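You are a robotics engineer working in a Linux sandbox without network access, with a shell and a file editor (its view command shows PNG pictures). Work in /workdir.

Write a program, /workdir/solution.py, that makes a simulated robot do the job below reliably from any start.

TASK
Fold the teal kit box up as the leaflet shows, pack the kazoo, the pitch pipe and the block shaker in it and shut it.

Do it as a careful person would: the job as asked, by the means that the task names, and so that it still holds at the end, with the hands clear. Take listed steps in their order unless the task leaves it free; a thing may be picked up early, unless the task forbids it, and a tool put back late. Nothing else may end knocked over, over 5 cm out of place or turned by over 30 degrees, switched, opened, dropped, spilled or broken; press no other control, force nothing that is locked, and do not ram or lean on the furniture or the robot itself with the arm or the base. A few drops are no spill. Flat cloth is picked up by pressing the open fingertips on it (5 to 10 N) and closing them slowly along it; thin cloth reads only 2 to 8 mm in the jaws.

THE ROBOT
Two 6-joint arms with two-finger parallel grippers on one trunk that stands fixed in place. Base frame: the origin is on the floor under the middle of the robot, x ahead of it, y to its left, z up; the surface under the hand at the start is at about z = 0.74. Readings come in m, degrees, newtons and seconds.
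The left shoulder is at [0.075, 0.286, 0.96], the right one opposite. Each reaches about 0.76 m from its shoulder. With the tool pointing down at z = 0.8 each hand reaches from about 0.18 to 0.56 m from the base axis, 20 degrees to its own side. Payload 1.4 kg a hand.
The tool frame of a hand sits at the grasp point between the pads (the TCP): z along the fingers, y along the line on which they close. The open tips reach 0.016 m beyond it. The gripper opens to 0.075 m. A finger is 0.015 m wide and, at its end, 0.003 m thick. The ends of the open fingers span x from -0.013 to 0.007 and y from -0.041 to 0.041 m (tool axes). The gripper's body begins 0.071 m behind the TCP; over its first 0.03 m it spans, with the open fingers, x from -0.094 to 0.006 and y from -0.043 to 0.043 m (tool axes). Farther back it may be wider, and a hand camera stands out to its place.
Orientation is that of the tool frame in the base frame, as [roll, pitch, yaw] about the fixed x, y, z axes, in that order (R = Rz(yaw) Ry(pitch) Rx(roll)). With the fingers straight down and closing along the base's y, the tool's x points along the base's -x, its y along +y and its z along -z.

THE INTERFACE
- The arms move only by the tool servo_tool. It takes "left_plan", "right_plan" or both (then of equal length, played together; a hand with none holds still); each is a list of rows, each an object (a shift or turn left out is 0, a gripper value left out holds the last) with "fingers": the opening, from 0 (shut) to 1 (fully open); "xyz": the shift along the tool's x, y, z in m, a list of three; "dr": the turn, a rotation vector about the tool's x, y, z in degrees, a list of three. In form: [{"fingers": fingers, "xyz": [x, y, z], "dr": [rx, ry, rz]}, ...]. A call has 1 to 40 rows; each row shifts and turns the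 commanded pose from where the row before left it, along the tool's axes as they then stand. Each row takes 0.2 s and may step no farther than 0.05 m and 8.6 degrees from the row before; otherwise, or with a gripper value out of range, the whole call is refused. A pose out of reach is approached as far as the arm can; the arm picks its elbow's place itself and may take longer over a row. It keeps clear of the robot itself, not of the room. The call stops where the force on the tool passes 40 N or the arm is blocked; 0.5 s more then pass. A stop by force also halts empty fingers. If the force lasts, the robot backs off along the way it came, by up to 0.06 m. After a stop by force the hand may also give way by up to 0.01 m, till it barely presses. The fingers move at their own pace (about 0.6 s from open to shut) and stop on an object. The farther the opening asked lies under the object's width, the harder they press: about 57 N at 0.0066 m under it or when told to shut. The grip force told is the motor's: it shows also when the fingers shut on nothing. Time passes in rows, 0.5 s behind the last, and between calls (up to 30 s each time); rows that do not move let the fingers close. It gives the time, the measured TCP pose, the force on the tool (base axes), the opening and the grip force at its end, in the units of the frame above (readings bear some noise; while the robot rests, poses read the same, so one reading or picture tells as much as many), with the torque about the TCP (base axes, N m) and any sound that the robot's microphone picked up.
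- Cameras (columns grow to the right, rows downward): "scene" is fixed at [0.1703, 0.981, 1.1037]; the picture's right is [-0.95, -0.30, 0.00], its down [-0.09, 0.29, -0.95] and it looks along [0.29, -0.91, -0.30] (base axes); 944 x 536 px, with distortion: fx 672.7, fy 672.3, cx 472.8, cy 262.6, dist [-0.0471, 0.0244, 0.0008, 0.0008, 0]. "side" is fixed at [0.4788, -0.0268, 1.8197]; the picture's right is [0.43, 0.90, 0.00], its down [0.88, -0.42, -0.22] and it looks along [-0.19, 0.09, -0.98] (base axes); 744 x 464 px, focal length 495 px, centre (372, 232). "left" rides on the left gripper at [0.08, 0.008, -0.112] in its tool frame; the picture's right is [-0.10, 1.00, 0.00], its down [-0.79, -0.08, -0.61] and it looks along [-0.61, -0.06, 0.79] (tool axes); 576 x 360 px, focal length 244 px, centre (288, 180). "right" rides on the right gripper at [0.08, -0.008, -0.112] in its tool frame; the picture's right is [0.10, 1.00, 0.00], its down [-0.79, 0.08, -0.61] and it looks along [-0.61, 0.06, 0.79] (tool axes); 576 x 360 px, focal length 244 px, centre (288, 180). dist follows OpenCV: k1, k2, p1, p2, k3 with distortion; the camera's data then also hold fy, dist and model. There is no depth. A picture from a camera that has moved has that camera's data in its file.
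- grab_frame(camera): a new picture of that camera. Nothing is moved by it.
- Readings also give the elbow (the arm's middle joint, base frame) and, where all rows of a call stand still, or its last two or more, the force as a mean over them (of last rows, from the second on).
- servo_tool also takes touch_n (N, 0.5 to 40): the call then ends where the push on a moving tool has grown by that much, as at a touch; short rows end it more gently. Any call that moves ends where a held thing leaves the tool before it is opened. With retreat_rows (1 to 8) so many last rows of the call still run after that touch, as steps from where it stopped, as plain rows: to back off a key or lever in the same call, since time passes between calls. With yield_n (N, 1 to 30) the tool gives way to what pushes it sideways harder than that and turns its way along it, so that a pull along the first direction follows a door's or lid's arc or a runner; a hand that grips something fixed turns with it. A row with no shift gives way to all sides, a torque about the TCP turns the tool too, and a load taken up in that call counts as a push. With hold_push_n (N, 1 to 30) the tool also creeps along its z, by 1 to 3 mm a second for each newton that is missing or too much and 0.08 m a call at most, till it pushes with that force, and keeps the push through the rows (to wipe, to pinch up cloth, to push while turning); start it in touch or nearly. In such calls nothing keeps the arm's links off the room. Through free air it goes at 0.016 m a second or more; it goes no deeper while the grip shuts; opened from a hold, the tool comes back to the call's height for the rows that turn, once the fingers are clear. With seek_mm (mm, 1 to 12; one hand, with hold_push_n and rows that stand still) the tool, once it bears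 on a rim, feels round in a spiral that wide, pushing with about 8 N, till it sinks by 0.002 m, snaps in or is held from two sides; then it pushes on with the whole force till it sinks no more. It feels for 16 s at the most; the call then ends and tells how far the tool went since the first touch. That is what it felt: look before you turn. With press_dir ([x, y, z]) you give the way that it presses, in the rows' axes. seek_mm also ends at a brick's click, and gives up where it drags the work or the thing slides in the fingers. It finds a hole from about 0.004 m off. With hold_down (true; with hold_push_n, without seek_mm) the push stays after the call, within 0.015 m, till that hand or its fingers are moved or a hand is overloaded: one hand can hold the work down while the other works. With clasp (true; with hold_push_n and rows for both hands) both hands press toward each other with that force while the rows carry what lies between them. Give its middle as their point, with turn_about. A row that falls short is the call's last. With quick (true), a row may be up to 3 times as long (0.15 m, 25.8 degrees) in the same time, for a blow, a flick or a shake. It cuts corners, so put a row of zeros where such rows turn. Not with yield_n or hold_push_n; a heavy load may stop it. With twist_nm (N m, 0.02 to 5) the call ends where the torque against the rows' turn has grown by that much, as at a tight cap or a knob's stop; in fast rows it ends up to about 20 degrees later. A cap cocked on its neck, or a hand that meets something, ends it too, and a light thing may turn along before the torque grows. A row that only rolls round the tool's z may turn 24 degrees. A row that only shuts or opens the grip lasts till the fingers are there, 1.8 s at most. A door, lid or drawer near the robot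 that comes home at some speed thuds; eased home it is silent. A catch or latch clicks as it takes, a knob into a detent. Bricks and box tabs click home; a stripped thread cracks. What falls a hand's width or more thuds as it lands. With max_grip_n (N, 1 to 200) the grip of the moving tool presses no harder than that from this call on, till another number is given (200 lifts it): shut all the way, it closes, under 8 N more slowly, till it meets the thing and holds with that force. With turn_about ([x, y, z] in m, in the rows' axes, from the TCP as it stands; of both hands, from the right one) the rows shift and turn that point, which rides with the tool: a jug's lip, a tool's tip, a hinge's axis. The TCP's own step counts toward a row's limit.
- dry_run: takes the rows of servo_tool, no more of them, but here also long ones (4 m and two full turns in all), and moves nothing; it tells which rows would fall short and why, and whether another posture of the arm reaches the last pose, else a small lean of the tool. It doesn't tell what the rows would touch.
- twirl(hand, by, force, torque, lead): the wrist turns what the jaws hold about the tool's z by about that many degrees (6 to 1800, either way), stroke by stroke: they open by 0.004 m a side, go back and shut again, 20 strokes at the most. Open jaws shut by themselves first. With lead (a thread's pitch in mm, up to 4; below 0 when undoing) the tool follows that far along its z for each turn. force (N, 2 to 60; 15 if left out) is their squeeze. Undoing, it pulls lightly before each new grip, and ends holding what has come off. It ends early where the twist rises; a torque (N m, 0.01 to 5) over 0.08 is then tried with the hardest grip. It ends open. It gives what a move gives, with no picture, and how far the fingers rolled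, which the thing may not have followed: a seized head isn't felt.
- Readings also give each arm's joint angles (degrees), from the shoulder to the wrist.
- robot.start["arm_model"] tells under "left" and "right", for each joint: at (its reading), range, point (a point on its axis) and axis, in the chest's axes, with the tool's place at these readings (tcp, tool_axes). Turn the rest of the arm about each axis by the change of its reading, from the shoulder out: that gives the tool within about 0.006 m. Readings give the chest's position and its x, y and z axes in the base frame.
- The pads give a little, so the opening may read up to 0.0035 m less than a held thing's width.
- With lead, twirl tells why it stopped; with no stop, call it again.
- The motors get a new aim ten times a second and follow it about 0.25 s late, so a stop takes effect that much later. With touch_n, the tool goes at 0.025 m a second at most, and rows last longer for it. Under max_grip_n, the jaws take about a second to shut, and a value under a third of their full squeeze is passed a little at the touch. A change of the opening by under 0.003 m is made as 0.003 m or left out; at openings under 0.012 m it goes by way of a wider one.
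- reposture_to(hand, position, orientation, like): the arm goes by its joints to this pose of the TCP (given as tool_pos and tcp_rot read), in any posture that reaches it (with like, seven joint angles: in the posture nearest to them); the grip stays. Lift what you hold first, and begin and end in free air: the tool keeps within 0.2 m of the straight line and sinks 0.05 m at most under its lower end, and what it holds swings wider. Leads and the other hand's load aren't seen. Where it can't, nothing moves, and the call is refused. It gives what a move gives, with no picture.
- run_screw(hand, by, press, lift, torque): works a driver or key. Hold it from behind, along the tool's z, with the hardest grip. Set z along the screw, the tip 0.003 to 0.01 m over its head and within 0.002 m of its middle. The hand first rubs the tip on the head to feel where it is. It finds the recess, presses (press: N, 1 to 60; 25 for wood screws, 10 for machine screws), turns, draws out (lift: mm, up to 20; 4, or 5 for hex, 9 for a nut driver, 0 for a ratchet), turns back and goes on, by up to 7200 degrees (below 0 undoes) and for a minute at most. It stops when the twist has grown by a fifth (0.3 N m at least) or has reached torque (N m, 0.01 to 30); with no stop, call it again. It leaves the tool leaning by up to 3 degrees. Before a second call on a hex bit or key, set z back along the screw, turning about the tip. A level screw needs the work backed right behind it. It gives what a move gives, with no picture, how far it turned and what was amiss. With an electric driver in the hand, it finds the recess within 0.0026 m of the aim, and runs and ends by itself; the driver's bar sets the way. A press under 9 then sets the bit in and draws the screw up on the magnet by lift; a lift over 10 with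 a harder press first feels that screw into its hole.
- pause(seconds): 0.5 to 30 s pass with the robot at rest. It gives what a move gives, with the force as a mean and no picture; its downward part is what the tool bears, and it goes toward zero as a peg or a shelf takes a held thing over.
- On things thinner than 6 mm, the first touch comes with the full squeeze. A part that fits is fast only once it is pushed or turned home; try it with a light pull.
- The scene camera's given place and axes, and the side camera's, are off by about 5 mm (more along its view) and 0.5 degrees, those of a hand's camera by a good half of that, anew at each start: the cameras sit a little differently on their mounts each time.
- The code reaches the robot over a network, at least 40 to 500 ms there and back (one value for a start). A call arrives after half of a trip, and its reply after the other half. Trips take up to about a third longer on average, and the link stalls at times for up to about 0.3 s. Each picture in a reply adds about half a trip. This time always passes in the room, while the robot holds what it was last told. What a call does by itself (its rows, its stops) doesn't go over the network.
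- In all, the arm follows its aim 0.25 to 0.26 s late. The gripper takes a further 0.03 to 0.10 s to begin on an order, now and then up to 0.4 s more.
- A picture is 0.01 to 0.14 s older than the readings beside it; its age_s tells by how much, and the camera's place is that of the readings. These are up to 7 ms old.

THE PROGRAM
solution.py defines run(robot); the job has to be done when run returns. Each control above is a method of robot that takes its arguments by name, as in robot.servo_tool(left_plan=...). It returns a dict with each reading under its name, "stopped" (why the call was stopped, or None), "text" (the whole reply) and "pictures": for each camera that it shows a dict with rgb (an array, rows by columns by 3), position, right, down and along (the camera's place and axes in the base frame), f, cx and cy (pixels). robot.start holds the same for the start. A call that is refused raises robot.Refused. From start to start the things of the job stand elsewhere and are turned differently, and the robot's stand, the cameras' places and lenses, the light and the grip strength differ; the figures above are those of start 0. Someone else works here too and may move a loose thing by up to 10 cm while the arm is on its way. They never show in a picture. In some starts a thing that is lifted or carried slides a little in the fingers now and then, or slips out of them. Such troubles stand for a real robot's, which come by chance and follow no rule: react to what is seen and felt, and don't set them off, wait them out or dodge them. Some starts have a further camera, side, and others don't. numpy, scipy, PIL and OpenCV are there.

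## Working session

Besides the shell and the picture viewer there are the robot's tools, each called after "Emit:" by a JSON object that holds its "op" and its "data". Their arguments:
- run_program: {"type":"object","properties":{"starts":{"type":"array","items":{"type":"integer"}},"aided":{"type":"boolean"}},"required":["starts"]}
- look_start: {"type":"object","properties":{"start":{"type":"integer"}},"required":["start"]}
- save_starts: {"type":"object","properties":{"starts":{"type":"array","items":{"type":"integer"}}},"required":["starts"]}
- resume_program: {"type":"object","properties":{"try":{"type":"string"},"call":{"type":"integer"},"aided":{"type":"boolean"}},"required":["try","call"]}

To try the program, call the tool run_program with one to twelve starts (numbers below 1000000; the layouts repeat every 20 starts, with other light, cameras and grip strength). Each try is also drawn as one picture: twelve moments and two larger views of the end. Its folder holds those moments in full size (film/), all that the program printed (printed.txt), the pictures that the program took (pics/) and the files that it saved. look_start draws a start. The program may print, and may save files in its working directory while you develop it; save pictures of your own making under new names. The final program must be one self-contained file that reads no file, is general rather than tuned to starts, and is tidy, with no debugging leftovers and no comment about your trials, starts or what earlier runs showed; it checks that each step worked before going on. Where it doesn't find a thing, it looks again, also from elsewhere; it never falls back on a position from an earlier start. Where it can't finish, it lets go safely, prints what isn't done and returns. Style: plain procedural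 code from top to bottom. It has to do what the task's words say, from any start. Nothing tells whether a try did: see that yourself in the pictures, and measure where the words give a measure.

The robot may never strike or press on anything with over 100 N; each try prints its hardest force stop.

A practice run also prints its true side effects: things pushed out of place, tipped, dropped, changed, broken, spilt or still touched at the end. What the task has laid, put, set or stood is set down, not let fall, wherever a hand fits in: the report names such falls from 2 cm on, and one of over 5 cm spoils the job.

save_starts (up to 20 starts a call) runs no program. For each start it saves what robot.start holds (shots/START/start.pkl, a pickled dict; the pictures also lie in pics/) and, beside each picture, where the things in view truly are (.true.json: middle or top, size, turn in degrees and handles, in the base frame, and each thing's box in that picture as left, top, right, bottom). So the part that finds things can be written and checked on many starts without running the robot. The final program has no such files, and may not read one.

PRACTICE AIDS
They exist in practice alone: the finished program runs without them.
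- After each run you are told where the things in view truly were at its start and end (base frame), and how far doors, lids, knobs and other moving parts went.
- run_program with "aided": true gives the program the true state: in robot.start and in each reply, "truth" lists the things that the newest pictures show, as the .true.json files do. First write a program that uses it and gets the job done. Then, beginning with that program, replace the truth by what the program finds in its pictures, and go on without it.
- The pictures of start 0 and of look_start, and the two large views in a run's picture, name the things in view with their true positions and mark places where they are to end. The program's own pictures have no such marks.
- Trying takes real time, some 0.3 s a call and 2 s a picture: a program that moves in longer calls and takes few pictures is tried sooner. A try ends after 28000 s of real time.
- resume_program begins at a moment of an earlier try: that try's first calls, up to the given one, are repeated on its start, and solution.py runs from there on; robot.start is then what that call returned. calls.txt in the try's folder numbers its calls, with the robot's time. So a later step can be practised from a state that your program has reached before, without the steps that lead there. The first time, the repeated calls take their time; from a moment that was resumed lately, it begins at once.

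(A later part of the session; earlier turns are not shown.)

```bash
cd /workdir && cat src/b_vis.py
```

```text
# ---------------------------------------------------------------- the box's shape

def both_halves(half):
    return half + [(-x, y) for x, y in half[::-1]]


def mirrored(outline):
    return [(-x, y) for x, y in outline[::-1]]


CARD = 3.0
SIDE = [(81.5, -83.2), (126.6, -83.2), (126.6, 83.2), (81.5, 83.2)]
FRONT_EAR = [(84.5, -83.2), (84.5, -140.8), (114.5, -140.8), (125.6, -121), (125.6, -83.2)]
BACK_EAR = [(84.5, 83.2), (125.6, 83.2), (125.6, 114), (114.5, 134), (84.5, 134)]
WING = [(77, 136.5), (86, 139.5), (96, 147.5), (105, 160), (113.5, 178), (113.5, 274), (77, 288)]
# Each panel of the flat blank, in mm: the panel that it hangs on, a point and the axis of its crease, its outline.
PANELS = {
    'floor': (None, (0, 0), (0, 0), both_halves([(81.5, -86.5), (81.5, 86.5)])),
    'near side': ('floor', (-81.5, 0), (0, 1), mirrored(SIDE)),
    'far side': ('floor', (81.5, 0), (0, -1), SIDE),
    'near front ear': ('near side', (0, -83.2), (-1, 0), mirrored(FRONT_EAR)),
    'far front ear': ('far side', (0, -83.2), (-1, 0), FRONT_EAR),
    'near back ear': ('near side', (0, 83.2), (1, 0), mirrored(BACK_EAR)),
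    'far back ear': ('far side', (0, 83.2), (1, 0), BACK_EAR),
    'front wall': ('floor', (0, -86.5), (-1, 0), both_halves([(83, -131.7), (83, -86.5)])),
    'wall top': ('front wall', (0, -131.7), (-1, 0), both_halves([(79, -138.4), (79, -131.7)])),
    'inner wall': ('wall top', (0, -138.4), (-1, 0), both_halves(
        [(27.5, -180.8), (29.5, -183.4), (60.5, -183.4), (62.5, -180.8), (76.5, -180.8), (79, -138.4)])),
    'back wall': ('floor', (0, 86.5), (1, 0), both_halves([(81.5, 86.5), (81.5, 131.6)])),
    'lid': ('back wall', (0, 131.6), (1, 0), both_halves([(77, 131.6), (77, 295.2)])),
    'near wing': ('lid', (-77, 0), (0, 1), mirrored(WING)),
    'far wing': ('lid', (77, 0), (0, -1), WING),
    'lid flap': ('lid', (0, 295.2), (1, 0), both_halves([(72.5, 295.2), (60, 331.2)])),
}


def panel_frames(angles):
    """For each panel the rotation and shift that take it from the flat blank to its folded place."""
    frames = {}
    for name, (parent, point, axis, _) in PANELS.items():
        R0, t0 = frames.get(parent, (np.eye(3), np.array([0, 0, CARD / 2])))
        R, p = turn(np.array([*axis, 0]) * angles.get(name, 0)), np.array([*point, 0])
        frames[name] = R0 @ R, R0 @ (p - R @ p) + t0
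    return frames


def on_panel(name, xyz, angles=None):
    """Where a point of the flat blank (z from the card's middle) stands in the box's frame."""
    R, t = panel_frames(S['angles'] if angles is None else angles)[name]
    return np.asarray(xyz, float) @ R.T + t


def angle(*names):
    return sum(S['angles'].get(name, 0) for name in names)


def hangs_on(panel, crease):
    return panel is not None and (panel == crease or hangs_on(PANELS[panel][0], crease))


def rim_samples(spacing=4.0):
    """Points along every panel's outline, with the outline's direction and the panel's number."""
    points, ways, owners = [], [], []
    for number, panel in enumerate(PANELS.values()):
        outline = np.array(panel[3], float)
        for a, b in zip(outline, np.roll(outline, -1, 0)):
            n = int(np.linalg.norm(b - a) / spacing)
            for i in range(n):
                points.append([*(a + (b - a) * (i + 0.5) / n), 0])
                ways.append([*unit(b - a), 0])
                owners.append(number)
    return np.array(points), np.array(ways), np.array(owners)


def blank_raster():
    """The number of the panel at each quarter millimetre of the flat blank, and -1 beside it."""
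    raster = np.full((2200, 1120), -1, np.int8)
    for number, panel in enumerate(PANELS.values()):
        cv2.fillPoly(raster, [np.round((panel[3] - RASTER_CORNER) * 64 - 8).astype(np.int32)], number, shift=4)
    return raster


RASTER_CORNER = np.array([-140, -200])
RASTER = blank_raster()
RIM, RIM_WAY, RIM_OWNER = rim_samples()


def cast(p, rays, frames, names=PANELS, behind=None):
    """How far rays from p go till they meet these panels, and whether they meet a teal face or a cut edge."""
    def panel_at(xy):
        column, row = np.clip((xy - RASTER_CORNER) * 4, 0, np.array(RASTER.shape[::-1]) - 1).astype(int).T
        return RASTER[row, column]

    depth, teal = behind or (np.full(len(rays), 1e6), np.zeros(len(rays), bool))
    for number, name in enumerate(PANELS):
        if name in names:
            A, t = frames[name]
            start, ways = (p - t) @ A, rays @ A
            near, far = [(np.sign(start[2]) * face * CARD / 2 - start[2]) / (ways[:, 2] + 1e-12) for face in (1, -1)]
            first, last = [panel_at(start[:2] + s[:, None] * ways[:, :2]) for s in (near, far)]
            distance = np.where(first == number, near, far)
            hit = ((first == number) | (last == number)) & (distance > 0) & (distance < depth)
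            depth, teal = np.where(hit, distance, depth), np.where(hit, first >= 0, teal)
    return depth, teal


# ---------------------------------------------------------------- pictures

def camera_axes(picture):
    return Rotation.from_matrix(np.array([picture['right'], picture['down'], picture['along']]).T).as_matrix()


def project(picture, p, R, points):
    """Pixels of points for a camera at p with the axes R."""
    q = (points - p) @ R
    xy = q[..., :2] / np.maximum(q[..., 2:], 1e-6)
    if 'dist' in picture:
        k1, k2 = picture['dist'][:2]
        r2 = np.minimum((xy ** 2).sum(-1, keepdims=True), 1.5)
        xy = xy * (1 + k1 * r2 + k2 * r2 ** 2)
    return xy * [picture['f'], picture.get('fy', picture['f'])] + [picture['cx'] - 0.5, picture['cy'] - 0.5]


def sample(image, pixels):
    return map_coordinates(image, [pixels[..., 1], pixels[..., 0]], order=1, mode='nearest')


def rays_through(picture, R, pixels):
    """Directions, of depth 1, through pixels of a hand's camera."""
    xy = (pixels - [picture['cx'] - 0.5, picture['cy'] - 0.5]) / picture['f']
    return np.c_[xy, np.ones(len(xy))] @ R.T


def beside_gripper(picture, gap):
    """1 for the pixels of a hand's camera that its own gripper does not cover."""
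    half = gap / 2
    finger = np.array([(7, half, 16), (7, half + 3, 16), (-13, half, 16), (7, half + 23, -47),
                       (7, half + 25, -70), (-60, half, -60)])
    body = np.array([(x, y, z) for x in (-60, 7) for y in (-46, 46) for z in (-64, -90)])
    covered = np.zeros(picture['rgb'].shape[:2], np.uint8)
    for part in (finger, finger * [1, -1, 1], body):
        corners = project(picture, *camera_on_hand(picture, S['est']), part * MM)
        cv2.fillConvexPoly(covered, cv2.convexHull(corners.astype(np.int32)), 1)
    return 1 - cv2.dilate(covered, np.ones((13, 13), np.uint8)).astype(np.float32)


def prepared(picture, hand=None):
    """A picture with its colour layers; a hand's also with the joint readings and the camera's nominal mount."""
    picture = dict(picture, hand=hand, usable=np.ones(picture['rgb'].shape[:2], np.float32))
    if hand:
        p, R = read_pose(hand)
        picture.update(q=read_joints(hand), gap=gap_of(hand),
                       mount=(R.T @ (picture['position'] - p), R.T @ camera_axes(picture)))
        picture['usable'] = beside_gripper(picture, picture['gap'])
    r, g, b = cv2.GaussianBlur(picture['rgb'].astype(np.float32), (0, 0), 0.7).transpose(2, 0, 1)
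    share = 2 * (np.minimum(g, b) - r) / (g + b + 30)
    picture.update(level=(g + b) / 2 - r, share=share, green=g,
                   teal=np.clip((share - 0.17) / 0.12, -1, 1) * np.clip(np.maximum(r, g) / 20, 0, 1) * picture['usable'])
    return picture


def grab(hand):
    return prepared(S['robot'].grab_frame(camera=hand)['pictures'][hand], hand)


def camera_on_hand(picture, est):
    cal = est[CAL[picture['hand']]]
    return picture['mount'][0] + cal[6:9] * MM, turn(cal[9:12]) @ picture['mount'][1]


def camera_pose(picture, est=None):
    """True place (m) and axes of a camera in the base frame."""
    if not picture['hand']:
        return np.array(picture['position']), camera_axes(picture)
    est = S['est'] if est is None else est
    hand, q = picture['hand'], picture['q']
    p, R = forward(hand, q + offsets(hand, q, est))[:2]
    shift, axes = camera_on_hand(picture, est)
    return p + R @ shift, R @ axes


def camera_in_box(picture, est=None):
    p, R = camera_pose(picture, est)
    origin, axes = box_frame(est)
    return (p - origin) @ axes / MM, axes.T @ R


def slopes(function):
    """Jacobian of a function of the estimate."""
    value = function(S['est'])
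    return np.array([(function(S['est'] + 0.01 * e) - value) / 0.01 for e in np.eye(len(S['est']))]).T


def find_tip(rgb, near, half=20, zoom=4):
    """Pixel of a fingertip's apex: the top of the grey finger against the coloured card."""
    u, v = np.round(near).astype(int) - half
    patch = cv2.resize(rgb[v:v + 2 * half, u:u + 2 * half].astype(np.float32), None, fx=zoom, fy=zoom,
                       interpolation=cv2.INTER_CUBIC)
    colour = patch[..., 1:].mean(2) - patch[..., 0]
    card = np.median(colour[:6 * zoom])
    count, labels, stats, _ = cv2.connectedComponentsWithStats((colour < card / 2).astype(np.uint8))
    if card < 25 or count < 2:
        return None
    finger = 1 + np.argmax(stats[1:, 4] * (stats[1:, 1] + stats[1:, 3] == len(patch)))
    top = stats[finger, 1]
    columns = np.nonzero(labels[top:top + 2 * zoom] == finger)[1]
    if top < 3 or np.ptp(columns) > 8 * zoom:
        return None
    return np.array([u + (columns.mean() + 0.5) / zoom, v + top / zoom]) - 0.5


def learn_mount(picture):
    """Correct the camera's place on the hand by where the open fingertips show."""
    half = (picture['gap'] / 2 + 1.5) * MM
    apexes = np.array([[0.0065, -half, 0.015], [0.0065, half, 0.015]])

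    def expected(est):
        return project(picture, *camera_on_hand(picture, est), apexes).ravel()

    seen = [find_tip(picture['rgb'], pixel) for pixel in expected(S['est']).reshape(2, 2)]
    if any(pixel is None for pixel in seen):
        return False
    J, surprise = slopes(expected), np.ravel(seen) - expected(S['est'])
    spread = J @ S['cov'] @ J.T + 0.4 ** 2 * np.eye(4)
    if surprise @ np.linalg.solve(spread, surprise) > 25:
        return False
    gain = S['cov'] @ J.T @ np.linalg.inv(spread)
    S['est'] = S['est'] + gain @ surprise
    S['cov'] = S['cov'] - gain @ J @ S['cov']
    return True


def edge_matches(picture, p, R, angles, reach, ignore):
    """Points where the model's teal ends, their normals in the picture, and how far along these it truly ends.

    Also tells the points' panels, and how many points were looked for.
    """
    frames = panel_frames(angles)
    A, t = (np.array(part)[RIM_OWNER] for part in zip(*frames.values()))
    facing = np.sign(((p - t) * A[:, :, 2]).sum(1, keepdims=True))
    middle, way = np.einsum('nij,nj->ni', A, RIM) + t, np.einsum('nij,nj->ni', A, RIM_WAY) * facing
    points = np.r_[middle + facing * A[:, :, 2] * CARD / 2, middle - facing * A[:, :, 2] * CARD / 2]
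    owners, pixels = np.tile(RIM_OWNER, 2), project(picture, p, R, points)
    along = project(picture, p, R, points + 0.1 * np.r_[way, -way]) - pixels
    normals = np.c_[-along[:, 1], along[:, 0]] / (np.linalg.norm(along, axis=1, keepdims=True) + 1e-12)
    distance = (points - p) @ R[:, 2]
    keep = (pixels > 3).all(1) & (pixels < np.array(picture['teal'].shape[::-1]) - 4).all(1) & (distance > 20)
    keep &= (sample(picture['usable'], pixels) > 0.9) & ~ignore[owners]
    points, owners, pixels, normals, distance = (part[keep] for part in (points, owners, pixels, normals, distance))
    (depth_in, teal_in), (depth_out, teal_out), (_, teal_far) = (
        cast(p, rays_through(picture, R, pixels + k * normals), frames) for k in (-1.2, 1.2, 7 if reach > 8 else 1.8))
    keep = teal_in & ~teal_out & ~teal_far & (np.minimum(abs(depth_in - distance), abs(depth_out - distance)) < 8)
    points, owners, pixels, normals = (part[keep] for part in (points, owners, pixels, normals))

    steps = np.arange(-reach - 3, reach + 3.01, 0.5)
    lines = pixels[:, None] + steps[None, :, None] * normals[:, None]
    level, share, green, usable = (sample(picture[layer], lines) for layer in ('level', 'share', 'green', 'usable'))
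    drop = level[:, 4:-8] - level[:, 8:-4]
    beyond = share[:, 12:] if reach > 8 else np.minimum(share[:, 9:-3], share[:, 12:])
    score = drop / (green[:, :-12] + 40) * ((share[:, :-12] > 0.25) & (beyond < 0.17) & (usable[:, 12:] > 0.5))
    score *= np.exp(-0.5 * (steps[6:-6] / reach) ** 2)
    rows, best = np.arange(len(score)), np.clip(score.argmax(1), 1, score.shape[1] - 2)
    a, b, c = drop[rows, best - 1], drop[rows, best], drop[rows, best + 1]
    shifts = steps[6:-6][best] + 0.5 * np.clip(0.5 * (a - c) / np.minimum(a - 2 * b + c, -1e-3), -1, 1)
    found = score[rows, best] > 0.08
    return points[found], normals[found], shifts[found], owners[found], len(points)


def best_angles(picture, p, R, creases):
    """The angles of these creases at which the model's teal covers the picture's best."""
    rows, columns = 2 * np.array(np.nonzero(picture['teal'][::2, ::2]))
    rays, evidence = rays_through(picture, R, np.c_[columns, rows]), picture['teal'][rows, columns]
    moving = [name for name in PANELS if any(hangs_on(name, crease) for crease in creases)]
    depth, teal = cast(p, rays, panel_frames(S['angles']), set(PANELS) - set(moving))

    def cover(degrees, every):
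        frames = panel_frames({**S['angles'], **dict(zip(creases, degrees))})
        return evidence[::every] @ cast(p, rays[::every], frames, moving, (depth[::every], teal[::every]))[1]

    step = 3 * len(creases)
    best = max(product(range(0, 115, step), repeat=len(creases)), key=lambda degrees: cover(degrees, len(creases) ** 2))
    return dict(zip(creases, max(product(*(a + np.arange(-2, 3) * step / 3 for a in best)), key=lambda degrees: cover(degrees, 1))))


def fit_box(picture, creases=()):
    """Fit the box's edges in a hand's picture; correct the estimate and these creases' angles, and tell if it fits."""
    p0, R0 = camera_in_box(picture)

    def view(est):
        p, R = camera_in_box(picture, est)
        return np.r_[p, turn_of(R @ R0.T)]

    H = slopes(view)
    view_cov = H @ S['cov'] @ H.T + np.diag(np.square([1.2, 1.2, 0.8, 0.2, 0.2, 0.2]))
    prior = np.eye(6 + len(creases)) / 6.0 ** 2
    prior[:6, :6] = np.linalg.inv(view_cov)
    moved_by = np.array([[hangs_on(name, crease) for name in PANELS] for crease in creases], bool).reshape(-1, len(PANELS))
    x, start, unknown = np.zeros(len(prior)), dict(S['angles']), moved_by.any(0)
    for reach in (40, 30, 20, 12, 8, 5, 6, 4, 3, 3):
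        p, R = p0 + x[:3], turn(x[3:6]) @ R0
        if reach == 6 and creases:
            start.update(best_angles(picture, p, R, creases))
            unknown[:] = False
        angles = {**start, **{crease: start.get(crease, 0) + d for crease, d in zip(creases, x[6:])}}
        points, normals, shifts, owners, sought = edge_matches(picture, p, R, angles, reach, unknown)
        if len(points) < 12:
            return False
        motions = [-np.tile(e, (len(points), 1)) for e in np.eye(3)]
        motions += [-np.radians(np.cross(e, points - p)) for e in np.eye(3)]
        for crease, moves in zip(creases, moved_by):
            A, t = panel_frames(angles)[crease]
            hinge, axis = (A[:, :2] @ part for part in PANELS[crease][1:3])
            motions.append(np.radians(np.cross(axis, points - hinge - t)) * moves[owners, None])
        pixels = project(picture, p, R, points)
        J = np.array([((project(picture, p, R, points + 0.01 * m) - pixels) * normals).sum(1) / 0.01 for m in motions]).T
        scale, change = max(0.7, reach / 4), np.zeros(len(x))
        for k in range(5):
            weights = (1 / (1 + ((shifts - J @ change) / scale) ** 2) ** 2 if k else np.full(len(J), 0.25)) / (2 * scale) ** 2
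            information = J.T @ (J * weights[:, None]) + prior
            change = np.linalg.solve(information, J.T @ (weights * shifts) - prior @ x)
        x += change
    good = abs(shifts - J @ change) < 1.3
    S['fit'] = (p0 + x[:3], turn(x[3:6]) @ R0, {**start, **{crease: start[crease] + d for crease, d in zip(creases, x[6:])}}, good.sum(), len(J), sought, x, [int((good & moves[owners]).sum()) for moves in moved_by])  # DEV
    if good.sum() < max(40, 0.4 * sought) or any((good & moves[owners]).sum() < 5 for moves in moved_by):
        return False
    gain = S['cov'] @ H.T @ prior[:6, :6]
    S['est'] = S['est'] + gain @ x[:6]
    S['cov'] = S['cov'] - gain @ (view_cov - np.linalg.inv(information)[:6, :6]) @ gain.T
    S['angles'].update({crease: start[crease] + d for crease, d in zip(creases, x[6:])})
    return True


def box_may_have_moved(mm, degrees):
    S['cov'][BOX, BOX] += np.diag(np.square([mm, mm, degrees]))
```

```bash
cd /workdir && cat src/c_find.py src/e_pack.py
```

```text
# ---------------------------------------------------------------- finding things

# Length and width of each instrument, and the height at which its colour shows, in mm.
ITEMS = {'pitch pipe': (52, 52, 17), 'kazoo': (108, 22, 9), 'block shaker': (70, 34, 15)}


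def from_above(picture, layer, centre, half, step, height):
    """A picture's layer redrawn on a level plane (mm), rows along x and columns along y; 0 where it isn't seen."""
    ticks = np.arange(-half, half + 1, step)
    x, y = np.meshgrid(centre[0] + ticks, centre[1] + ticks, indexing='ij')
    points = np.stack([x, y, np.full(x.shape, height)], -1) * MM + TABLE_Z * UP
    p, R = camera_pose(picture)
    pixels = project(picture, p, R, points).astype(np.float32)
    return cv2.remap(layer * picture['usable'], pixels, None, cv2.INTER_LINEAR) * ((points - p) @ R[:, 2] > 0.03)


def match_shape(pictures, layers, outlines, yaws, centre, half, step, height):
    """Score (1 at best), x, y and yaw at which a flat shape covers the layers' evidence and its surroundings don't."""
    total = sum(from_above(picture, layer, centre, half, step, height) for picture, layer in zip(pictures, layers))
    seen = sum(from_above(picture, 1, centre, half, step, height) for picture in pictures)
    evidence = (total / np.maximum(seen, 1)).astype(np.float32)
    size = max(np.linalg.norm(outline, axis=1).max() for outline in outlines)
    band = int(np.ceil((8 + size / 20) / step))
    radius = int(size / step) + band + 2
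    best = (-1, 0, 0, 0)
    for yaw in yaws:
        shape = np.zeros((2 * radius + 1, 2 * radius + 1), np.float32)
        for outline in outlines:
            corners = (outline @ turn([0, 0, yaw])[:2, :2].T)[:, ::-1] / step + radius
            cv2.fillPoly(shape, [np.round(corners * 16).astype(np.int32)], 1, shift=4)
        ring = cv2.dilate(shape, cv2.getStructuringElement(cv2.MORPH_ELLIPSE, (2 * band + 1, 2 * band + 1))) - shape
        scores = cv2.filter2D(evidence, -1, (shape / shape.sum() - ring / ring.sum()) / 2, borderType=cv2.BORDER_CONSTANT)
        row, column = np.unravel_index(scores.argmax(), scores.shape)
        best = max(best, (scores.max(), centre[0] - half + row * step, centre[1] - half + column * step, yaw))
    return best


def find_box(pictures):
    """Search the whole table for the box's outline; put the estimate there, and tell if it was found."""
    outlines = [on_panel(name, np.c_[panel[3], np.zeros(len(panel[3]))])[:, :2] for name, panel in PANELS.items()]
    score, *place = match_shape(pictures, [picture['teal'] for picture in pictures], outlines,
                                range(-60, 61, 3), (400, 100), 600, 5, CARD)
    if score > 0.3:
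        S['est'][BOX] = place
        box_may_have_moved(15, 4)
    return score > 0.3


def look(hand, waypoint, *creases):
    """Look at the box from a waypoint, or failing that from higher up; measure its place and these creases."""
    for shift in ((0, 0, 0), (-10, 25, 50), (-20, -25, 100)):
        p = waypoint[0] + np.array(shift) * MM
        travel(hand, (p, leant(hand, [p], waypoint[1]), 75, NO_PUSH))
        picture = grab(hand)
        if S['mounted'].count(hand) < 2 and learn_mount(picture):
            S['mounted'].append(hand)
        box_may_have_moved(3, 1)
        known = S['est'].copy(), S['cov'].copy()
        if fit_box(picture, creases) or (find_box([picture]) and fit_box(picture, creases)):
            return picture
        S['est'], S['cov'] = known
    raise Failed('the box does not look as it should')


def look_over_box():
    look('left', at((-10, 70, 140), aim(0)))


def hues(picture):
    """Logarithms of red over green and of green over blue, and the latter's value for the table's wood."""
    logs = np.log(cv2.GaussianBlur(picture['rgb'].astype(np.float32), (0, 0), 0.8) + 8)
    red, yellow = logs[..., 0] - logs[..., 1], logs[..., 1] - logs[..., 2]
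    wood = (red > 0.03) & (red < 0.45) & (yellow > 0.18) & (yellow < 0.7)
    return red, yellow, np.median(yellow[wood]) if wood.any() else 0.35


def item_evidence(picture, name):
    """From -1 to 1, how far each pixel has the colour of this instrument."""
    red, yellow, wood = hues(picture)
    margins = {'kazoo': np.minimum((yellow - 0.9) / 0.2, np.minimum(0.6 - red, red + 0.2) / 0.1),
               'block shaker': np.min([red - 0.6 * wood - 0.13, red - 0.75 * yellow - 0.04, yellow - 0.03, 1.3 - red], 0) / 0.06,
               'pitch pipe': np.minimum((0.6 * wood - yellow) / 0.06, (0.25 - abs(red)) / 0.08)}
    return np.clip(margins[name], -1, 1)


def spot_item(name, pictures, centre, half, step):
    """x, y (mm) and yaw of an instrument within half of centre, or None."""
    length, width, height = ITEMS[name]
    if name == 'pitch pipe':
        yaws, outline = [0], [(np.cos(a), np.sin(a)) for a in np.linspace(0, 2 * np.pi, 24)]
    else:
        yaws, outline = np.arange(0, 180, 3 * step), [(1, 1), (-1, 1), (-1, -1), (1, -1)]
    score, *place = match_shape(pictures, [item_evidence(picture, name) for picture in pictures],
                                [np.array(outline) * [length / 2, width / 2]], yaws, centre, half, step, height)
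    return np.array(place, float) if score > 0.5 else None


def look_down_on(hand, xy, yaw, height):
    """A picture that has a place of the table (mm) in the clear, above the fingers."""
    p = np.array([*xy, height]) * MM + TABLE_Z * UP
    p[0] = np.clip(p[0], 0.27, 0.5)
    travel(hand, (p, leant(hand, [p], aim(yaw)), 75, NO_PUSH))
    return grab(hand)


def survey(names):
    """Look over the table on the right from one side after another, till these instruments are found; tell the pictures."""
    pictures, around = [], (S['est'][BOX][0] + 20, min(S['est'][BOX][1] - 330, -170))
    for shift, yaw in (((-60, 0), 0), ((0, -30), 75), ((70, 0), 10), ((0, 40), -55), ((-70, 130), 45), ((-70, -130), -20)):
        pictures.append(look_down_on('right', np.add(around, shift), yaw, 200))
        if len(pictures) > 1:
            S['items'].update({name: spot_item(name, pictures, (450, -100), 420, 3) for name in names})
            if all(S['items'][name] is not None for name in names):
                break
    return pictures


def bare_table(pictures, centre, half, step):
    """A map round a place (mm) of where any of the pictures shows the table's wood."""
    bare = 0
    for picture in pictures:
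        red, yellow, wood = hues(picture)
        wooden = (yellow > 0.5 * wood) & (yellow < 0.85) & (red > 0) & (red < 0.75 * yellow + 0.04)
        bare = np.maximum(bare, from_above(picture, wooden.astype(np.float32), centre, half, step, 0))
    return bare


def bare_spots(pictures):
    """Places (mm) in easy reach of the right hand with room for an instrument, the handiest first."""
    centre, half, step = np.array([400, -260]), 150, 5
    share = cv2.blur(bare_table(pictures, centre, half, step), (25, 19))
    spots = [centre + (row * step - half, column * step - half)
             for row in range(14, 47, 2) for column in range(14, 45, 2) if share[row, column] > 0.93]
    return sorted(spots, key=lambda spot: np.linalg.norm(spot - centre))


def free_table_beyond(pictures):
    """How far from the robot (x, mm) the table is bare behind the blank, where the leaflet stands."""
    origin, axes = box_frame()
    blank = (origin / MM + RIM @ axes.T)[:, 0].max()
    free = bare_table(pictures, (blank, origin[1] / MM), 120, 2)[65:].mean(1) > 0.7
    return blank + 10 + 2 * np.argmin(np.r_[free, False])


# ---------------------------------------------------------------- packing and shutting

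SEATS = {'pitch pipe': (24, -25), 'kazoo': (-38, 7), 'block shaker': (24, 42)}   # in the box, lengthwise along its y
CARRY = 62           # mm by which a carried instrument is lifted
SLANT = turn([0, -20, 0])   # of the carrying hand, which keeps its broad fingers clear of the box's back


def grip_on(name, place, height=0):
    """Place and orientation of the right hand's fingertips round an instrument, and the hand's yaw."""
    p = np.array([*place[:2], height + 3]) * MM + TABLE_Z * UP
    radial = np.degrees(np.arctan2(*outward('right', p)[1::-1]))
    off = 0 if name == 'pitch pipe' else (place[2] - radial + 90) % 180 - 90
    leans = sorted(product((0, 8, -8, 16, -16), range(-30, 41, 5)), key=lambda lean: 3 * abs(lean[0]) + abs(lean[1]))
    for (side, back), yaw in product(leans, (radial + off, radial + off - 180 * np.sign(off))):
        R = aim(yaw) @ SLANT @ turn([0, back, 0]) @ turn([side, 0, 0])
        if reaches('right', p, R) and reaches('right', p + CARRY * MM * UP, R):
            return p + abs(R[2, 1]) * (ITEMS[name][1] / 2 + 10) * MM * UP, R, yaw
    raise Failed(f'the {name} is out of reach')


def awkward(name):
    """Whether an instrument lies too far or too near to be taken with about the slant that suits the box."""
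    _, R, yaw = grip_on(name, S['items'][name])
    side, back, _ = turn_of((aim(yaw) @ SLANT).T @ R)
    return abs(side) > 4 or not -12 < back < 7


def floor_under(place):
    """Height (mm) of what an instrument at this place lies on: the box's floor, or the table."""
    origin, axes = box_frame()
    return CARD if (abs((place[:2] - origin[:2] / MM) @ axes[:2, :2]) < 83).all() else 0


def hover_over(name):
    """Bring the right hand over an instrument, and measure from there where it lies now."""
    for twist in (0, 0, 35, 0, -35, 0):
        if S['items'].get(name) is None:
            survey([name])
        place = S['items'][name]
        if place is None:
            break
        p, R, _ = grip_on(name, place)
        R = turn([0, 0, twist]) @ R
        above = p - 0.08 * R[:, 2]
        travel('right', (above, leant('right', [above], R), 75, NO_PUSH))
        S['items'][name] = seen = spot_item(name, [grab('right')], place[:2], 150, 1.5)
        if seen is not None and np.linalg.norm((seen - place)[:2]) < 15 and abs((seen[2] - place[2] + 90) % 180 - 90) < 12:
            return
    raise Failed(f'the {name} is not to be found')


def take(name):
    """Pick up the instrument under the right hand; tell the fingertips' height (mm) over its base, orientation and yaw."""
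    width, floor = ITEMS[name][1], floor_under(S['items'][name])
    p, R, yaw = grip_on(name, S['items'][name], floor)
    wide = min(75, width + 24)
    move(step=15, grip=200, right=[(p - back * MM * R[:, 2], R, wide, NO_PUSH) for back in (45, 32)])
    settle('right')
    move(step=6, right=[(p, R, wide, NO_PUSH)])
    if abs(close_on('right', 18) - width) > 7:
        raise Failed(f'the fingers missed the {name}')
    S['taken from'] = p, R
    move(step=10, right=[(p + CARRY * MM * UP, R, None, NO_PUSH)])
    return (p[2] - TABLE_Z) / MM - floor, R, yaw


def set_down(p, R):
    """Carry what the right hand holds to a place, lower it till it stands, and let go."""
    held = gap_of('right')
    over = np.r_[p[:2], S['hand']['right']['goal'][0][2]]
    move(step=18, right=[(over, R, None, NO_PUSH)])
    settle('right')
    if gap_of('right') < held - 8:
        raise Failed('an instrument slipped from the fingers')
    move(step=8, right=[(p + 0.008 * UP, R, None, NO_PUSH)])
    move(step=3, rest=2, right=[(p - 0.0005 * UP, R, None, NO_PUSH)])
    S['taken from'] = None
    move(step=12, grip=200, right=[(p, R, held + 12, NO_PUSH)] * 3 + [(p - 0.04 * R[:, 2], R, None, NO_PUSH)])
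    lift('right', 90)


def set_aside(name):
    """Move an instrument to a bare spot of the table that is in easy reach and out of the blank's way."""
    others = [place[:2] for other, place in S['items'].items() if other != name and place is not None]
    spots = [spot for spot in S['bare spots'] if all(np.linalg.norm(spot - other) > 95 for other in others)]
    if not spots:
        raise Failed(f'there is no room to set the {name} aside')
    hover_over(name)
    height, R, yaw = take(name)
    p = np.r_[spots[0], height] * MM + TABLE_Z * UP
    turns = sorted(range(-90, 91, 15), key=lambda degrees: abs(yaw + degrees - 10))
    for degrees in turns:
        if all(reaches('right', p + z * UP, turn([0, 0, degrees]) @ R) for z in (0, CARRY * MM)):
            set_down(p, turn([0, 0, degrees]) @ R)
            S['items'][name] = np.r_[spots[0], yaw + degrees]
            return
    raise Failed(f'the {name} cannot be set aside')


def in_the_way(name):
    """Whether the blank would come near an instrument as it slides to where it is folded."""
    length, width, _ = ITEMS[name]
    place, first = S['items'][name], S['est'][BOX]
    ends = place[:2] + np.outer([-1, 0, 1], turn([0, 0, place[2]])[:2, 0]) * (length - width) / 2
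    for share in np.linspace(0.2, 1, 9):
        x, y, yaw = first + share * (np.array([min(WORK_X, S['room'] - 152), FRONT_Y, 0]) - first)
        rim = RIM[:, :2] @ turn([0, 0, yaw])[:2, :2].T + (x, y)
        if np.linalg.norm(rim[:, None] - ends, axis=2).min() < width / 2 + 32 * share:
            return True
    return False


def make_room():
    """Set aside the instruments that lie in the way of the folding."""
    for name in sorted(ITEMS, key=lambda name: S['items'][name][0] if S['items'].get(name) is not None else 0):
        if S['items'].get(name) is not None and in_the_way(name):
            set_aside(name)
    park('right')


def look_into_box():
    """Measure the box's place from the right hand, and tell which instruments lie on its floor."""
    picture = look('right', at((0, 10, 110), aim(90) @ SLANT))
    origin, axes = box_frame()
    packed = []
    for name in ITEMS:
        place = spot_item(name, [picture], origin[:2] / MM, 130, 1.5)
        if place is not None:
            S['items'][name] = place
            length, width, _ = ITEMS[name]
            ends = place[:2] + np.outer([-1, 1], turn([0, 0, place[2]])[:2, 0]) * (length - width) / 2
            if (abs((ends - origin[:2] / MM) @ axes[:2, :2] - [0, 4]) < np.array([79, 81]) - width / 2).all():
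                packed.append(name)
    return packed


def pack():
    """Set the instruments down in the box, one after the other, till all three are seen in it."""
    park('left')
    for _ in range(7):
        packed = look_into_box()
        missing = [name for name in SEATS if name not in packed]
        if not missing:
            return
        name = missing[0]
        hover_over(name)
        if awkward(name):
            set_aside(name)
            hover_over(name)
        height, R, yaw = take(name)
        R = turn([0, 0, 90 - yaw]) @ R
        move(step=18, right=[at((*SEATS[name], CARRY + height), R)])
        box_may_have_moved(3, 1)
        fit_box(grab('right'))
        p, R, *_ = at((*SEATS[name], CARD + height), R)
        set_down(p, R)
        S['items'][name] = np.r_[p[:2] / MM, S['est'][BOX][2] + 90]
    raise Failed(f"not in the box: {', '.join(missing)}")


def behind_lid(wall, lid, up, lean, clear=0):
    """The left hand's shut fingers against the lid's outside, so far up from its crease."""
    return at(on_panel('lid', (0, 131.6 + up, -3.5 - clear), {'back wall': wall, 'lid': lid}), aim(0, (lean, 0)), 0)


def astride_hinge(lid, gap=64, lean=None, push=0):
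    """The left hand with one finger on the lid and the other behind the upright back wall."""
    front = on_panel('lid', (0, 186.6 + (lid - 60) / 5, 0), {'back wall': 90, 'lid': lid})
    R = aim(0, (-np.degrees(np.arcsin((front[2] - 39) / (gap + 1.5))) if lean is None else lean, 0))
    return at(front + R[:, 1] * (gap / 2 + 1.5), R, gap, (0, -push, 0))


def astride_flap(lid, back, lean, gap, up=0, push=(0, 0)):
    """The right hand with one finger on the lid, so far back from the flap's crease, and the other before the flap."""
    R = aim(0, (lean, 0))
    top = on_panel('lid', (0, 295.2 - back, -1.5 - up), {'back wall': 90, 'lid': lid})
    return at(top - R[:, 1] * gap / 2, R, gap, (0, *push))


def bring_lid_over():
    """Sweep the back wall upright and the lid two thirds down from behind, and keep them so with the left hand."""
    wall, lid = angle('back wall'), angle('lid')
    hold_front_wall()
    travel('left', at((0, 320, 190), aim(0, (-25, 0)), 0))
    sweep = [(55, 5, 115, -48), (62, 10, 105, -45), (62, 12, 55, -45), (75, 22, 55, -40), (91, 35, 55, -35),
             (91, 50, 55, -30), (91, 62, 55, -26)] if lid < 20 else [(91, max(lid, 50), 55, -30), (91, 62, 55, -26)]
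    up = 120 if lid < 20 else 55
    move(step=15, left=[behind_lid(wall, lid, up, -45, 70), behind_lid(wall, lid, up, -50, 15)])
    move(step=6, left=[behind_lid(wall, lid, up, -50)] + [behind_lid(max(wall, b), *rest) for b, *rest in sweep])
    move(step=2.5, left=[astride_hinge(60, gap, -26) for gap in np.linspace(4, 64, 16)])
    move(step=3, angle=2, left=[astride_hinge(60)])
    move(step=8, right=[at(xyz, aim(0, (40, 0)), 0) for xyz in ((0, -81, 48), (0, -95, 58), (0, -135, 90))])
    move(step=2, left=[astride_hinge(66)])
    S['angles'].update({'back wall': 90, 'lid': 61})


def tuck_flap_in():
    """Bend the flap square with the right hand, lead it down behind the inner wall, and press the lid home."""
    strokes = [(62, 14, 45, 45), (66, 16, 50, 36), (70, 19, 52, 28), (74, 20, 52, 26), (78, 20, 50, 26), (82, 20, 48, 26),
               (83, 20, 35, 26), (84, 20, 20, 26), (85, 20, 10, 26)]
    follow = [astride_hinge(lid + 2, push=1) for lid, *_ in strokes]
    release = astride_hinge(88, 72)
    move(step=10, right=[at((0, -135, 130), aim(0, (40, 0)), 50)])
    box_may_have_moved(4, 1)
    fit_box(grab('right'), ['lid', 'lid flap'])
    move(step=10, right=[astride_flap(61, 12, 40, 50, 20)])
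    settle('right')
    for stroke, left in zip(strokes, follow):
        move(step=2, angle=3, rest=1, right=[astride_flap(*stroke, push=(1.5 if stroke[0] < 83 else 0, -1))], left=[left])
    move(step=2, rest=1, right=[astride_flap(85, 20, 10, gap) for gap in (20, 14, 8, 2)])
    move(step=2, rest=1, right=[astride_flap(88.5, 20, 10, 2, push=(0, -3))])
    wait(12)
    move(step=5, left=[release])
    lift('left', 130)
    move(step=3, right=[astride_flap(88.5, 20, 10, 2, 20)])
    lift('right', 120)
    S['angles'].update({'back wall': 88, 'lid': 92, 'lid flap': 87})


def shut():
    """Shut the lid, and see that it stays shut."""
    for _ in range(3):
        park('left')
        look('right', at((0, -20, 170), aim(30, (20, 0))), 'back wall', 'lid')
        if angle('back wall') > 80 and angle('back wall', 'lid') > 176:
            park('right')
            return
        bring_lid_over()
        tuck_flap_in()
        wait(5)
    raise Failed('the lid does not stay shut')
```

```bash
cd /workdir && cat src/f_main.py src/z_dev.py exp063.py build.sh tr.sh ed.py; ls runs | tail -20
```

```text
# ---------------------------------------------------------------- the job

# Views from which each hand learns its arm's offsets: shift from the box's middle (mm), and orientation.
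VIEWS = {'left': [((-20, 60, 170), aim(0)), ((0, 100, 110), aim(-70)), ((0, 20, 100), aim(55))],
         'right': [((-10, -70, 170), aim(30)), ((0, -90, 100), aim(90, (15, 0))), ((-20, -100, 100), aim(0, (10, 10)))]}


def get_bearings():
    """Find the blank, learn from it where the hands truly are, and find the instruments and the free table."""
    pictures = [prepared(picture, name if name in HANDS else None) for name, picture in S['reply']['pictures'].items()]
    park('right')
    for xy in ((330, 250), (330, 20), (450, 150), None):
        if find_box(pictures):
            break
        if xy is None:
            raise Failed('the box is not to be seen')
        pictures.append(look_down_on('left', xy, 0, 230))
    middle = np.array([np.clip(S['est'][BOX][0], 320, 420), S['est'][BOX][1], 0])
    for hand, views in VIEWS.items():
        pictures = [look(hand, ((middle + shift) * MM + TABLE_Z * UP, R)) for shift, R in views]
        if hand == 'left':
            S['room'] = free_table_beyond(pictures)
            park('left')
    S['bare spots'] = bare_spots(survey(list(ITEMS)))


def let_go():
    """Put back what the right hand carries, open both hands and take them out of the way."""
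    for hand in HANDS:
        try:
            if hand == 'right' and S['taken from'] and gap_of(hand) > 10:
                set_down(*S['taken from'])
            lift(hand, 120, min(75, gap_of(hand) + 20) if gap_of(hand) > 0.5 else None)
            park(hand)
        except Failed as why:
            print(f'The {hand} hand is not clear: {why}.')
    S['taken from'] = None
    box_may_have_moved(8, 3)


STEPS = [('find the box and the instruments', get_bearings),
         ('make room for the folding', make_room),
         ('fold the sides up', raise_sides),
         ('fold the front ears in', fold_front_ears),
         ('fold the back ears in', fold_back_ears),
         ('fold the front wall up', raise_front_wall),
         ('lock the inner wall', lock_front_wall),
         ("fold the lid's wings and flap up", raise_wings_and_flap),
         ('square the back ears', square_back_ears),
         ('fold the back wall up', raise_back_wall),
         ('pack the instruments', pack),
         ('shut the lid', shut)]


def run(robot):
    begin(robot)
    for number, (what, step) in enumerate(STEPS):
        for _ in range(3):
            try:
                step()
                break
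            except Failed as why:
                print(f'Trying to {what}: {why}.')
                let_go()
        else:
            print('Not done: ' + '; '.join(what for what, _ in STEPS[number:]) + '.')
            return
    print('The box is folded, packed and shut.')


# ---------------------------------------------------------------- DEV ONLY
import pickle, os, re, builtins, sys, time as _time
from PIL import Image
np.set_printoptions(precision=1, suppress=True, linewidth=200)
TN = {'left side': 'near side', 'right side': 'far side', 'left front ear': 'near front ear', 'right front ear': 'far front ear',
      'left back ear': 'near back ear', 'right back ear': 'far back ear', 'left lid wing': 'near wing', 'right lid wing': 'far wing'}
SHORT = {'near side': 'nS', 'far side': 'fS', 'near front ear': 'nFE', 'far front ear': 'fFE', 'near back ear': 'nBE', 'far back ear': 'fBE',
         'front wall': 'FW', 'wall top': 'WT', 'inner wall': 'IW', 'back wall': 'BW', 'lid': 'L', 'near wing': 'nW', 'far wing': 'fW', 'lid flap': 'LF'}
D = {'n': 0, 'truth': {}, 'calls': 0, 'fresh': set(), 'last': {}, 't0': _time.time(), 'notes': []}
def log(*a, f='log.txt'):
    with open(f, 'a') as h: builtins.print(*a, file=h)
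def print(*a): log('!!', *a)
def true_angles(): return {n: t['now'] for n, t in D['truth'].items() if 'now' in t}
def true_box():
    b = D['truth'].get('teal kit box'); return np.array([b['centre'][0] * 1000, b['centre'][1] * 1000, b['yaw']]) if b else np.full(3, np.nan)
def true_item(n):
    b = D['truth'].get(n); return np.array([b['centre'][0] * 1000, b['centre'][1] * 1000, b['yaw'] % 180, b['centre'][2] * 1000 - 740, b['tilt']]) if b else np.full(5, np.nan)
def angs(a): return ' '.join(f'{SHORT[n]}{v:.0f}' for n, v in a.items() if abs(v) > 0.5)
class Spy:
    def __init__(s, robot): s.r = robot; s.start = robot.start; s.Refused = robot.Refused; s.see(robot.start)
    def see(s, r):
        D['fresh'] = set()
        for t in r.get('truth') or []:
            n = t['name'].replace('teal kit box ', ''); D['truth'][TN.get(n, n)] = t; D['fresh'].add(TN.get(n, n))
    def __getattr__(s, k):
        def f(**kw):
            r = getattr(s.r, k)(**kw)
            if k == 'dry_run':
                D['dry'] = D.get('dry', 0) + 1; D['calls'] += D.get('drycount', 1)
                if 'short' in r['text']: log('   dry', sys._getframe(3).f_code.co_name, r['text'][:170], f='trace.txt')
                return r
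            D['calls'] += 1; s.see(r)
            if k == 'grab_frame': return r
            if 'out of reach' in r['text'] or r['stopped']: log('   TEXT', ' / '.join(l for l in r['text'].splitlines() if 'reach' in l or 'stop' in l)[:330])
            fr, chain = sys._getframe(1), []
            while fr and fr.f_code.co_name != 'run':
                if fr.f_code.co_name not in ('send', 'play', 'move', 'w', 'wait', '<listcomp>', '_look', '_pinch', 'exp', 'go'): chain.append(f'{fr.f_code.co_name}:{fr.f_lineno}')
                fr = fr.f_back
            keep_, S['reply'] = S['reply'], r
            a = true_angles(); ch = {n: v for n, v in a.items() if abs(v - D['last'].get(n, 0)) > 0.7}; D['last'].update(ch)
            hs = [h for h in HANDS if h + '_plan' in kw]
            log(D['calls'], f"{r['time']:.0f}s", '<'.join(chain[:2]), '|', ' '.join(f'{SHORT[n]}{v:.0f}' for n, v in ch.items()), '| B', true_box(),
                *[f"| {h[0]}{tip_in_box(h)} g{gap_of(h):.1f}/{r[h + '_grasp_force']:.0f} F{(np.array(r[h + '_force']) @ box_frame()[1]).round()}" for h in hs],
                *[l for l in r['text'].splitlines() if 'heard' in l], r['stopped'] or '', f='trace.txt')
            if D.get('pinch') and k == 'servo_tool':
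                ph, _, crease = FLAPS[D['pinch']][:3]; inward = np.cross([*PANELS[crease][2], 0.0], UP); y = box_frame()[1].T @ tip_pose(ph)[1][:, 1]
                i = (tip_in_box(ph) - [*PANELS[crease][1], 0]) @ inward + abs(y @ inward) * gap_of(ph) / 2
                if r[ph + '_force'][2] > 8: D['notes'].append(f"i{i:.0f} g{gap_of(ph):.0f} F{r[ph + '_force'][2]:.0f} A{sum(a.get(c, 0) for c in {crease, D['pinch']}):.0f}")
            S['reply'] = keep_
            for l in r['text'].splitlines():
                if 'heard' in l: log('   SOUND', l)
            return r
        return f
def say(tag='', hands=()):
    log(f"[{D['calls']} {S['reply']['time']:.0f}s real {_time.time() - D['t0']:.0f}] {tag} |", angs(true_angles()), '| box', true_box(),
        *[f"| {h[0]} {tip_in_box(h)} g{gap_of(h):.1f}" for h in hands])
def overlay(c, p, R, ang, s=1.0):
    im = cv2.resize(c['rgb'], None, fx=s, fy=s, interpolation=cv2.INTER_CUBIC)
    for n, (A, t) in panel_frames(ang).items():
        o = np.array(PANELS[n][3]) @ A[:, :2].T + t + np.sign((p - t) @ A[:, 2]) * CARD / 2 * A[:, 2]
        cv2.polylines(im, [np.clip(((project(c, p, R, o) + .5) * s - .5) * 8, -1e5, 1e5).astype(np.int32)], True, (255, 0, 0), 1, cv2.LINE_AA, 3)
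    return im
def shot(cam, tag=''):
    c = S['robot'].grab_frame(camera=cam)['pictures'][cam]; im = c['rgb']
    if cam not in HANDS:
        o, B = box_frame(); ctr = o + B @ [0, D.get('focus', 0), 0.05]; uv = project(c, c['position'], camera_axes(c), ctr); w = 0.27 * c['f'] / np.linalg.norm(ctr - c['position'])
        im = np.array(Image.fromarray(im).resize((640, 400), Image.BICUBIC) if w > 400 else Image.fromarray(im).crop((int(uv[0] - w), int(uv[1] - w * .625), int(uv[0] + w), int(uv[1] + w * .625))).resize((640, 400), Image.BICUBIC))
    keep(im, tag)
def keep(im, tag):
    os.makedirs('v', exist_ok=True); Image.fromarray(im).save(f"v/{D['calls']:03d}_{tag.replace(' ', '_')}.png")
def state(): return {k: v for k, v in S.items() if k != 'robot'}
def dump(name):
    pickle.dump(({**state(), 'reply': {k: v for k, v in S['reply'].items() if k != 'pictures'}}, D), open(f'st_{name}.pkl', 'wb'))
def restore(robot, path):
    s, d = pickle.load(open(path, 'rb')); S.update(s); D.update(d, t0=_time.time()); S['robot'] = Spy(robot)
def slim(p): return {**{k: v for k, v in p.items() if k not in ('usable', 'level', 'share', 'green', 'teal', 'rgb')}, 'png': cv2.imencode('.png', p['rgb'])[1]}
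def save_case(kind, obj):
    os.makedirs('c', exist_ok=True); D['n'] += 1; pickle.dump(obj, open(f"c/{kind}_{D['calls']:03d}_{D['n']}.pkl", 'wb'))
_fit_box, _spot_item, _pinch, _begin, _free, _let_go = fit_box, spot_item, pinch, begin, free_table_beyond, let_go
def fit_box(picture, creases=()):
    before = pickle.loads(pickle.dumps({k: S[k] for k in ('est', 'cov', 'angles', 'arm')})); S['fit'] = None
    ok = _fit_box(picture, creases); f = S['fit']; a = true_angles()
    save_case('fit', dict(S=before, picture=slim(picture), creases=list(creases), angles=a, box=true_box(), ok=ok))
    log(f"  {D['calls']} fit {picture['hand'][0]} {'ok' if ok else 'BAD'}", *([f'{f[3]}/{f[5]} d{f[6][:3].round()}', ' '.join(f'{SHORT[c]}{f[2][c]:.0f}/{a.get(c, np.nan):.0f}(n{n})' for c, n in zip(creases, f[7]))] if f else []),
        'box', S['est'][BOX].round(), 'err', (S['est'][BOX] - true_box()).round())
    return ok
def spot_item(name, pictures, centre, half, step):
    r = _spot_item(name, pictures, centre, half, step); t = true_item(name)
    save_case('spot', dict(S={k: S[k] for k in ('est', 'cov', 'angles', 'arm')}, pictures=[slim(p) for p in pictures], name=name, args=(centre, half, step), true=t))
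    if r is not None or not np.abs(t[:2] - centre).max() > half: log(f"  {D['calls']} spot {name[:5]} n{len(pictures)}", r, 'true', t)
    return r
def pinch(name):
    D['pinch'] = name; D['notes'] = []
    try: _pinch(name)
    finally: D['pinch'] = None; log('     pinch', SHORT[name], ' | '.join(D['notes']), f"bias {S['landing'].get(name, 0):.0f}")
def begin(robot): _begin(Spy(robot))
def free_table_beyond(pictures):
    r = _free(pictures); l = D['truth'].get('leaflet')
    save_case('free', dict(S={k: S[k] for k in ('est', 'cov', 'angles', 'arm')}, pictures=[slim(p) for p in pictures], leaflet=l))
    log(f'  room {r:.0f}', l and (l['centre'], l['size'], l['yaw'])); return r
def let_go():
    say('FAILED', HANDS); shot('scene', 'failed'); _let_go()
def _wrap(i, step):
    def w():
        step(); say(f'== {i} {step.__name__}'); dump(str(i))
        if i >= 5: shot('scene', step.__name__); dump(str(i))
        log(f"   resume {i} at {D['calls']}")
    return w
STEPS = [(what, _wrap(i, step)) for i, (what, step) in enumerate(STEPS)]
_run = run
def go(robot, first=0, last=99, path=None):
    global STEPS, begin
    STEPS = STEPS[first:last + 1]
    if path: begin = lambda robot: restore(robot, path)
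    _run(robot)
def run(robot):
    import traceback
    try: exp(robot)
    except Exception as e:
        log('ERR', repr(e), [f'{f.name}:{f.line[:70]}' for f in traceback.extract_tb(e.__traceback__)[1:]][-4:])
        try: say('end'); shot('scene', 'err')
        except Exception: pass
def same_start(run, step): return f"/workdir/runs/{run:03d}_start{os.getcwd().split('start')[-1]}/st_{step}.pkl"
def exp(robot):
    restore(robot, same_start(58, 5))
    lift('left'); hold_side(); roll_inner_wall(); say('rolled', HANDS)
    if true_angles()['front wall'] > 80:
        lift('left', 80, 30); park('left'); hold_down('right', (-5, -81, 46), aim(80), 15); wait(0.5); lift('right', 90); say('pressed')
#!/bin/sh
# usage: build.sh < experiment ; dev build
cd /workdir; cat src/[a-y]_*.py src/z_dev.py - > solution.py; python3 -c "import solution"
#!/bin/bash
# compact trace of a run dir
cut -c1-190 $1/trace.txt | sed 's/<[a-z_]*:[0-9]*//; s/| B \[ *\([^]]*\)\]/B \1/; s/  */ /g; s/\. / /g'
A, B, C, F, P, M, Z = ['/workdir/src/' + x for x in ('a_core.py', 'b_vis.py', 'c_find.py', 'd_fold.py', 'e_pack.py', 'f_main.py', 'z_dev.py')]
def sub(f, a, b, n=1):
    s = open(f).read(); assert s.count(a) >= 1, (f, a); assert n == 0 or s.count(a) == 1, (f, a, s.count(a)); open(f, 'w').write(s.replace(a, b))
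def put(f, name, text):
    """replace a top-level def"""
    import re
    s = open(f).read(); m = re.search(r'^def ' + name + r'\(.*?(?=^\S|\Z)', s[:], re.S | re.M)
    i = s.index('def ' + name + '(') if s.startswith('def ' + name + '(') else s.index('\ndef ' + name + '(') + 1
    m = re.search(r'\n\n\n(?=\S)', s[i:]); j = i + m.start() + 3 if m else len(s)
    open(f, 'w').write(s[:i] + (text.strip('\n') + ('\n\n\n' if m else '\n') if text.strip() else '') + s[j:])
056_start6
057_start1
057_start13
057_start6
058_start1
058_start10
058_start13
058_start16
058_start5
058_start6
059_start6
060_start13
061_start6
062_start13
063_start6
064_start13
065_start6
066_start13
067_start6
068_start13
```

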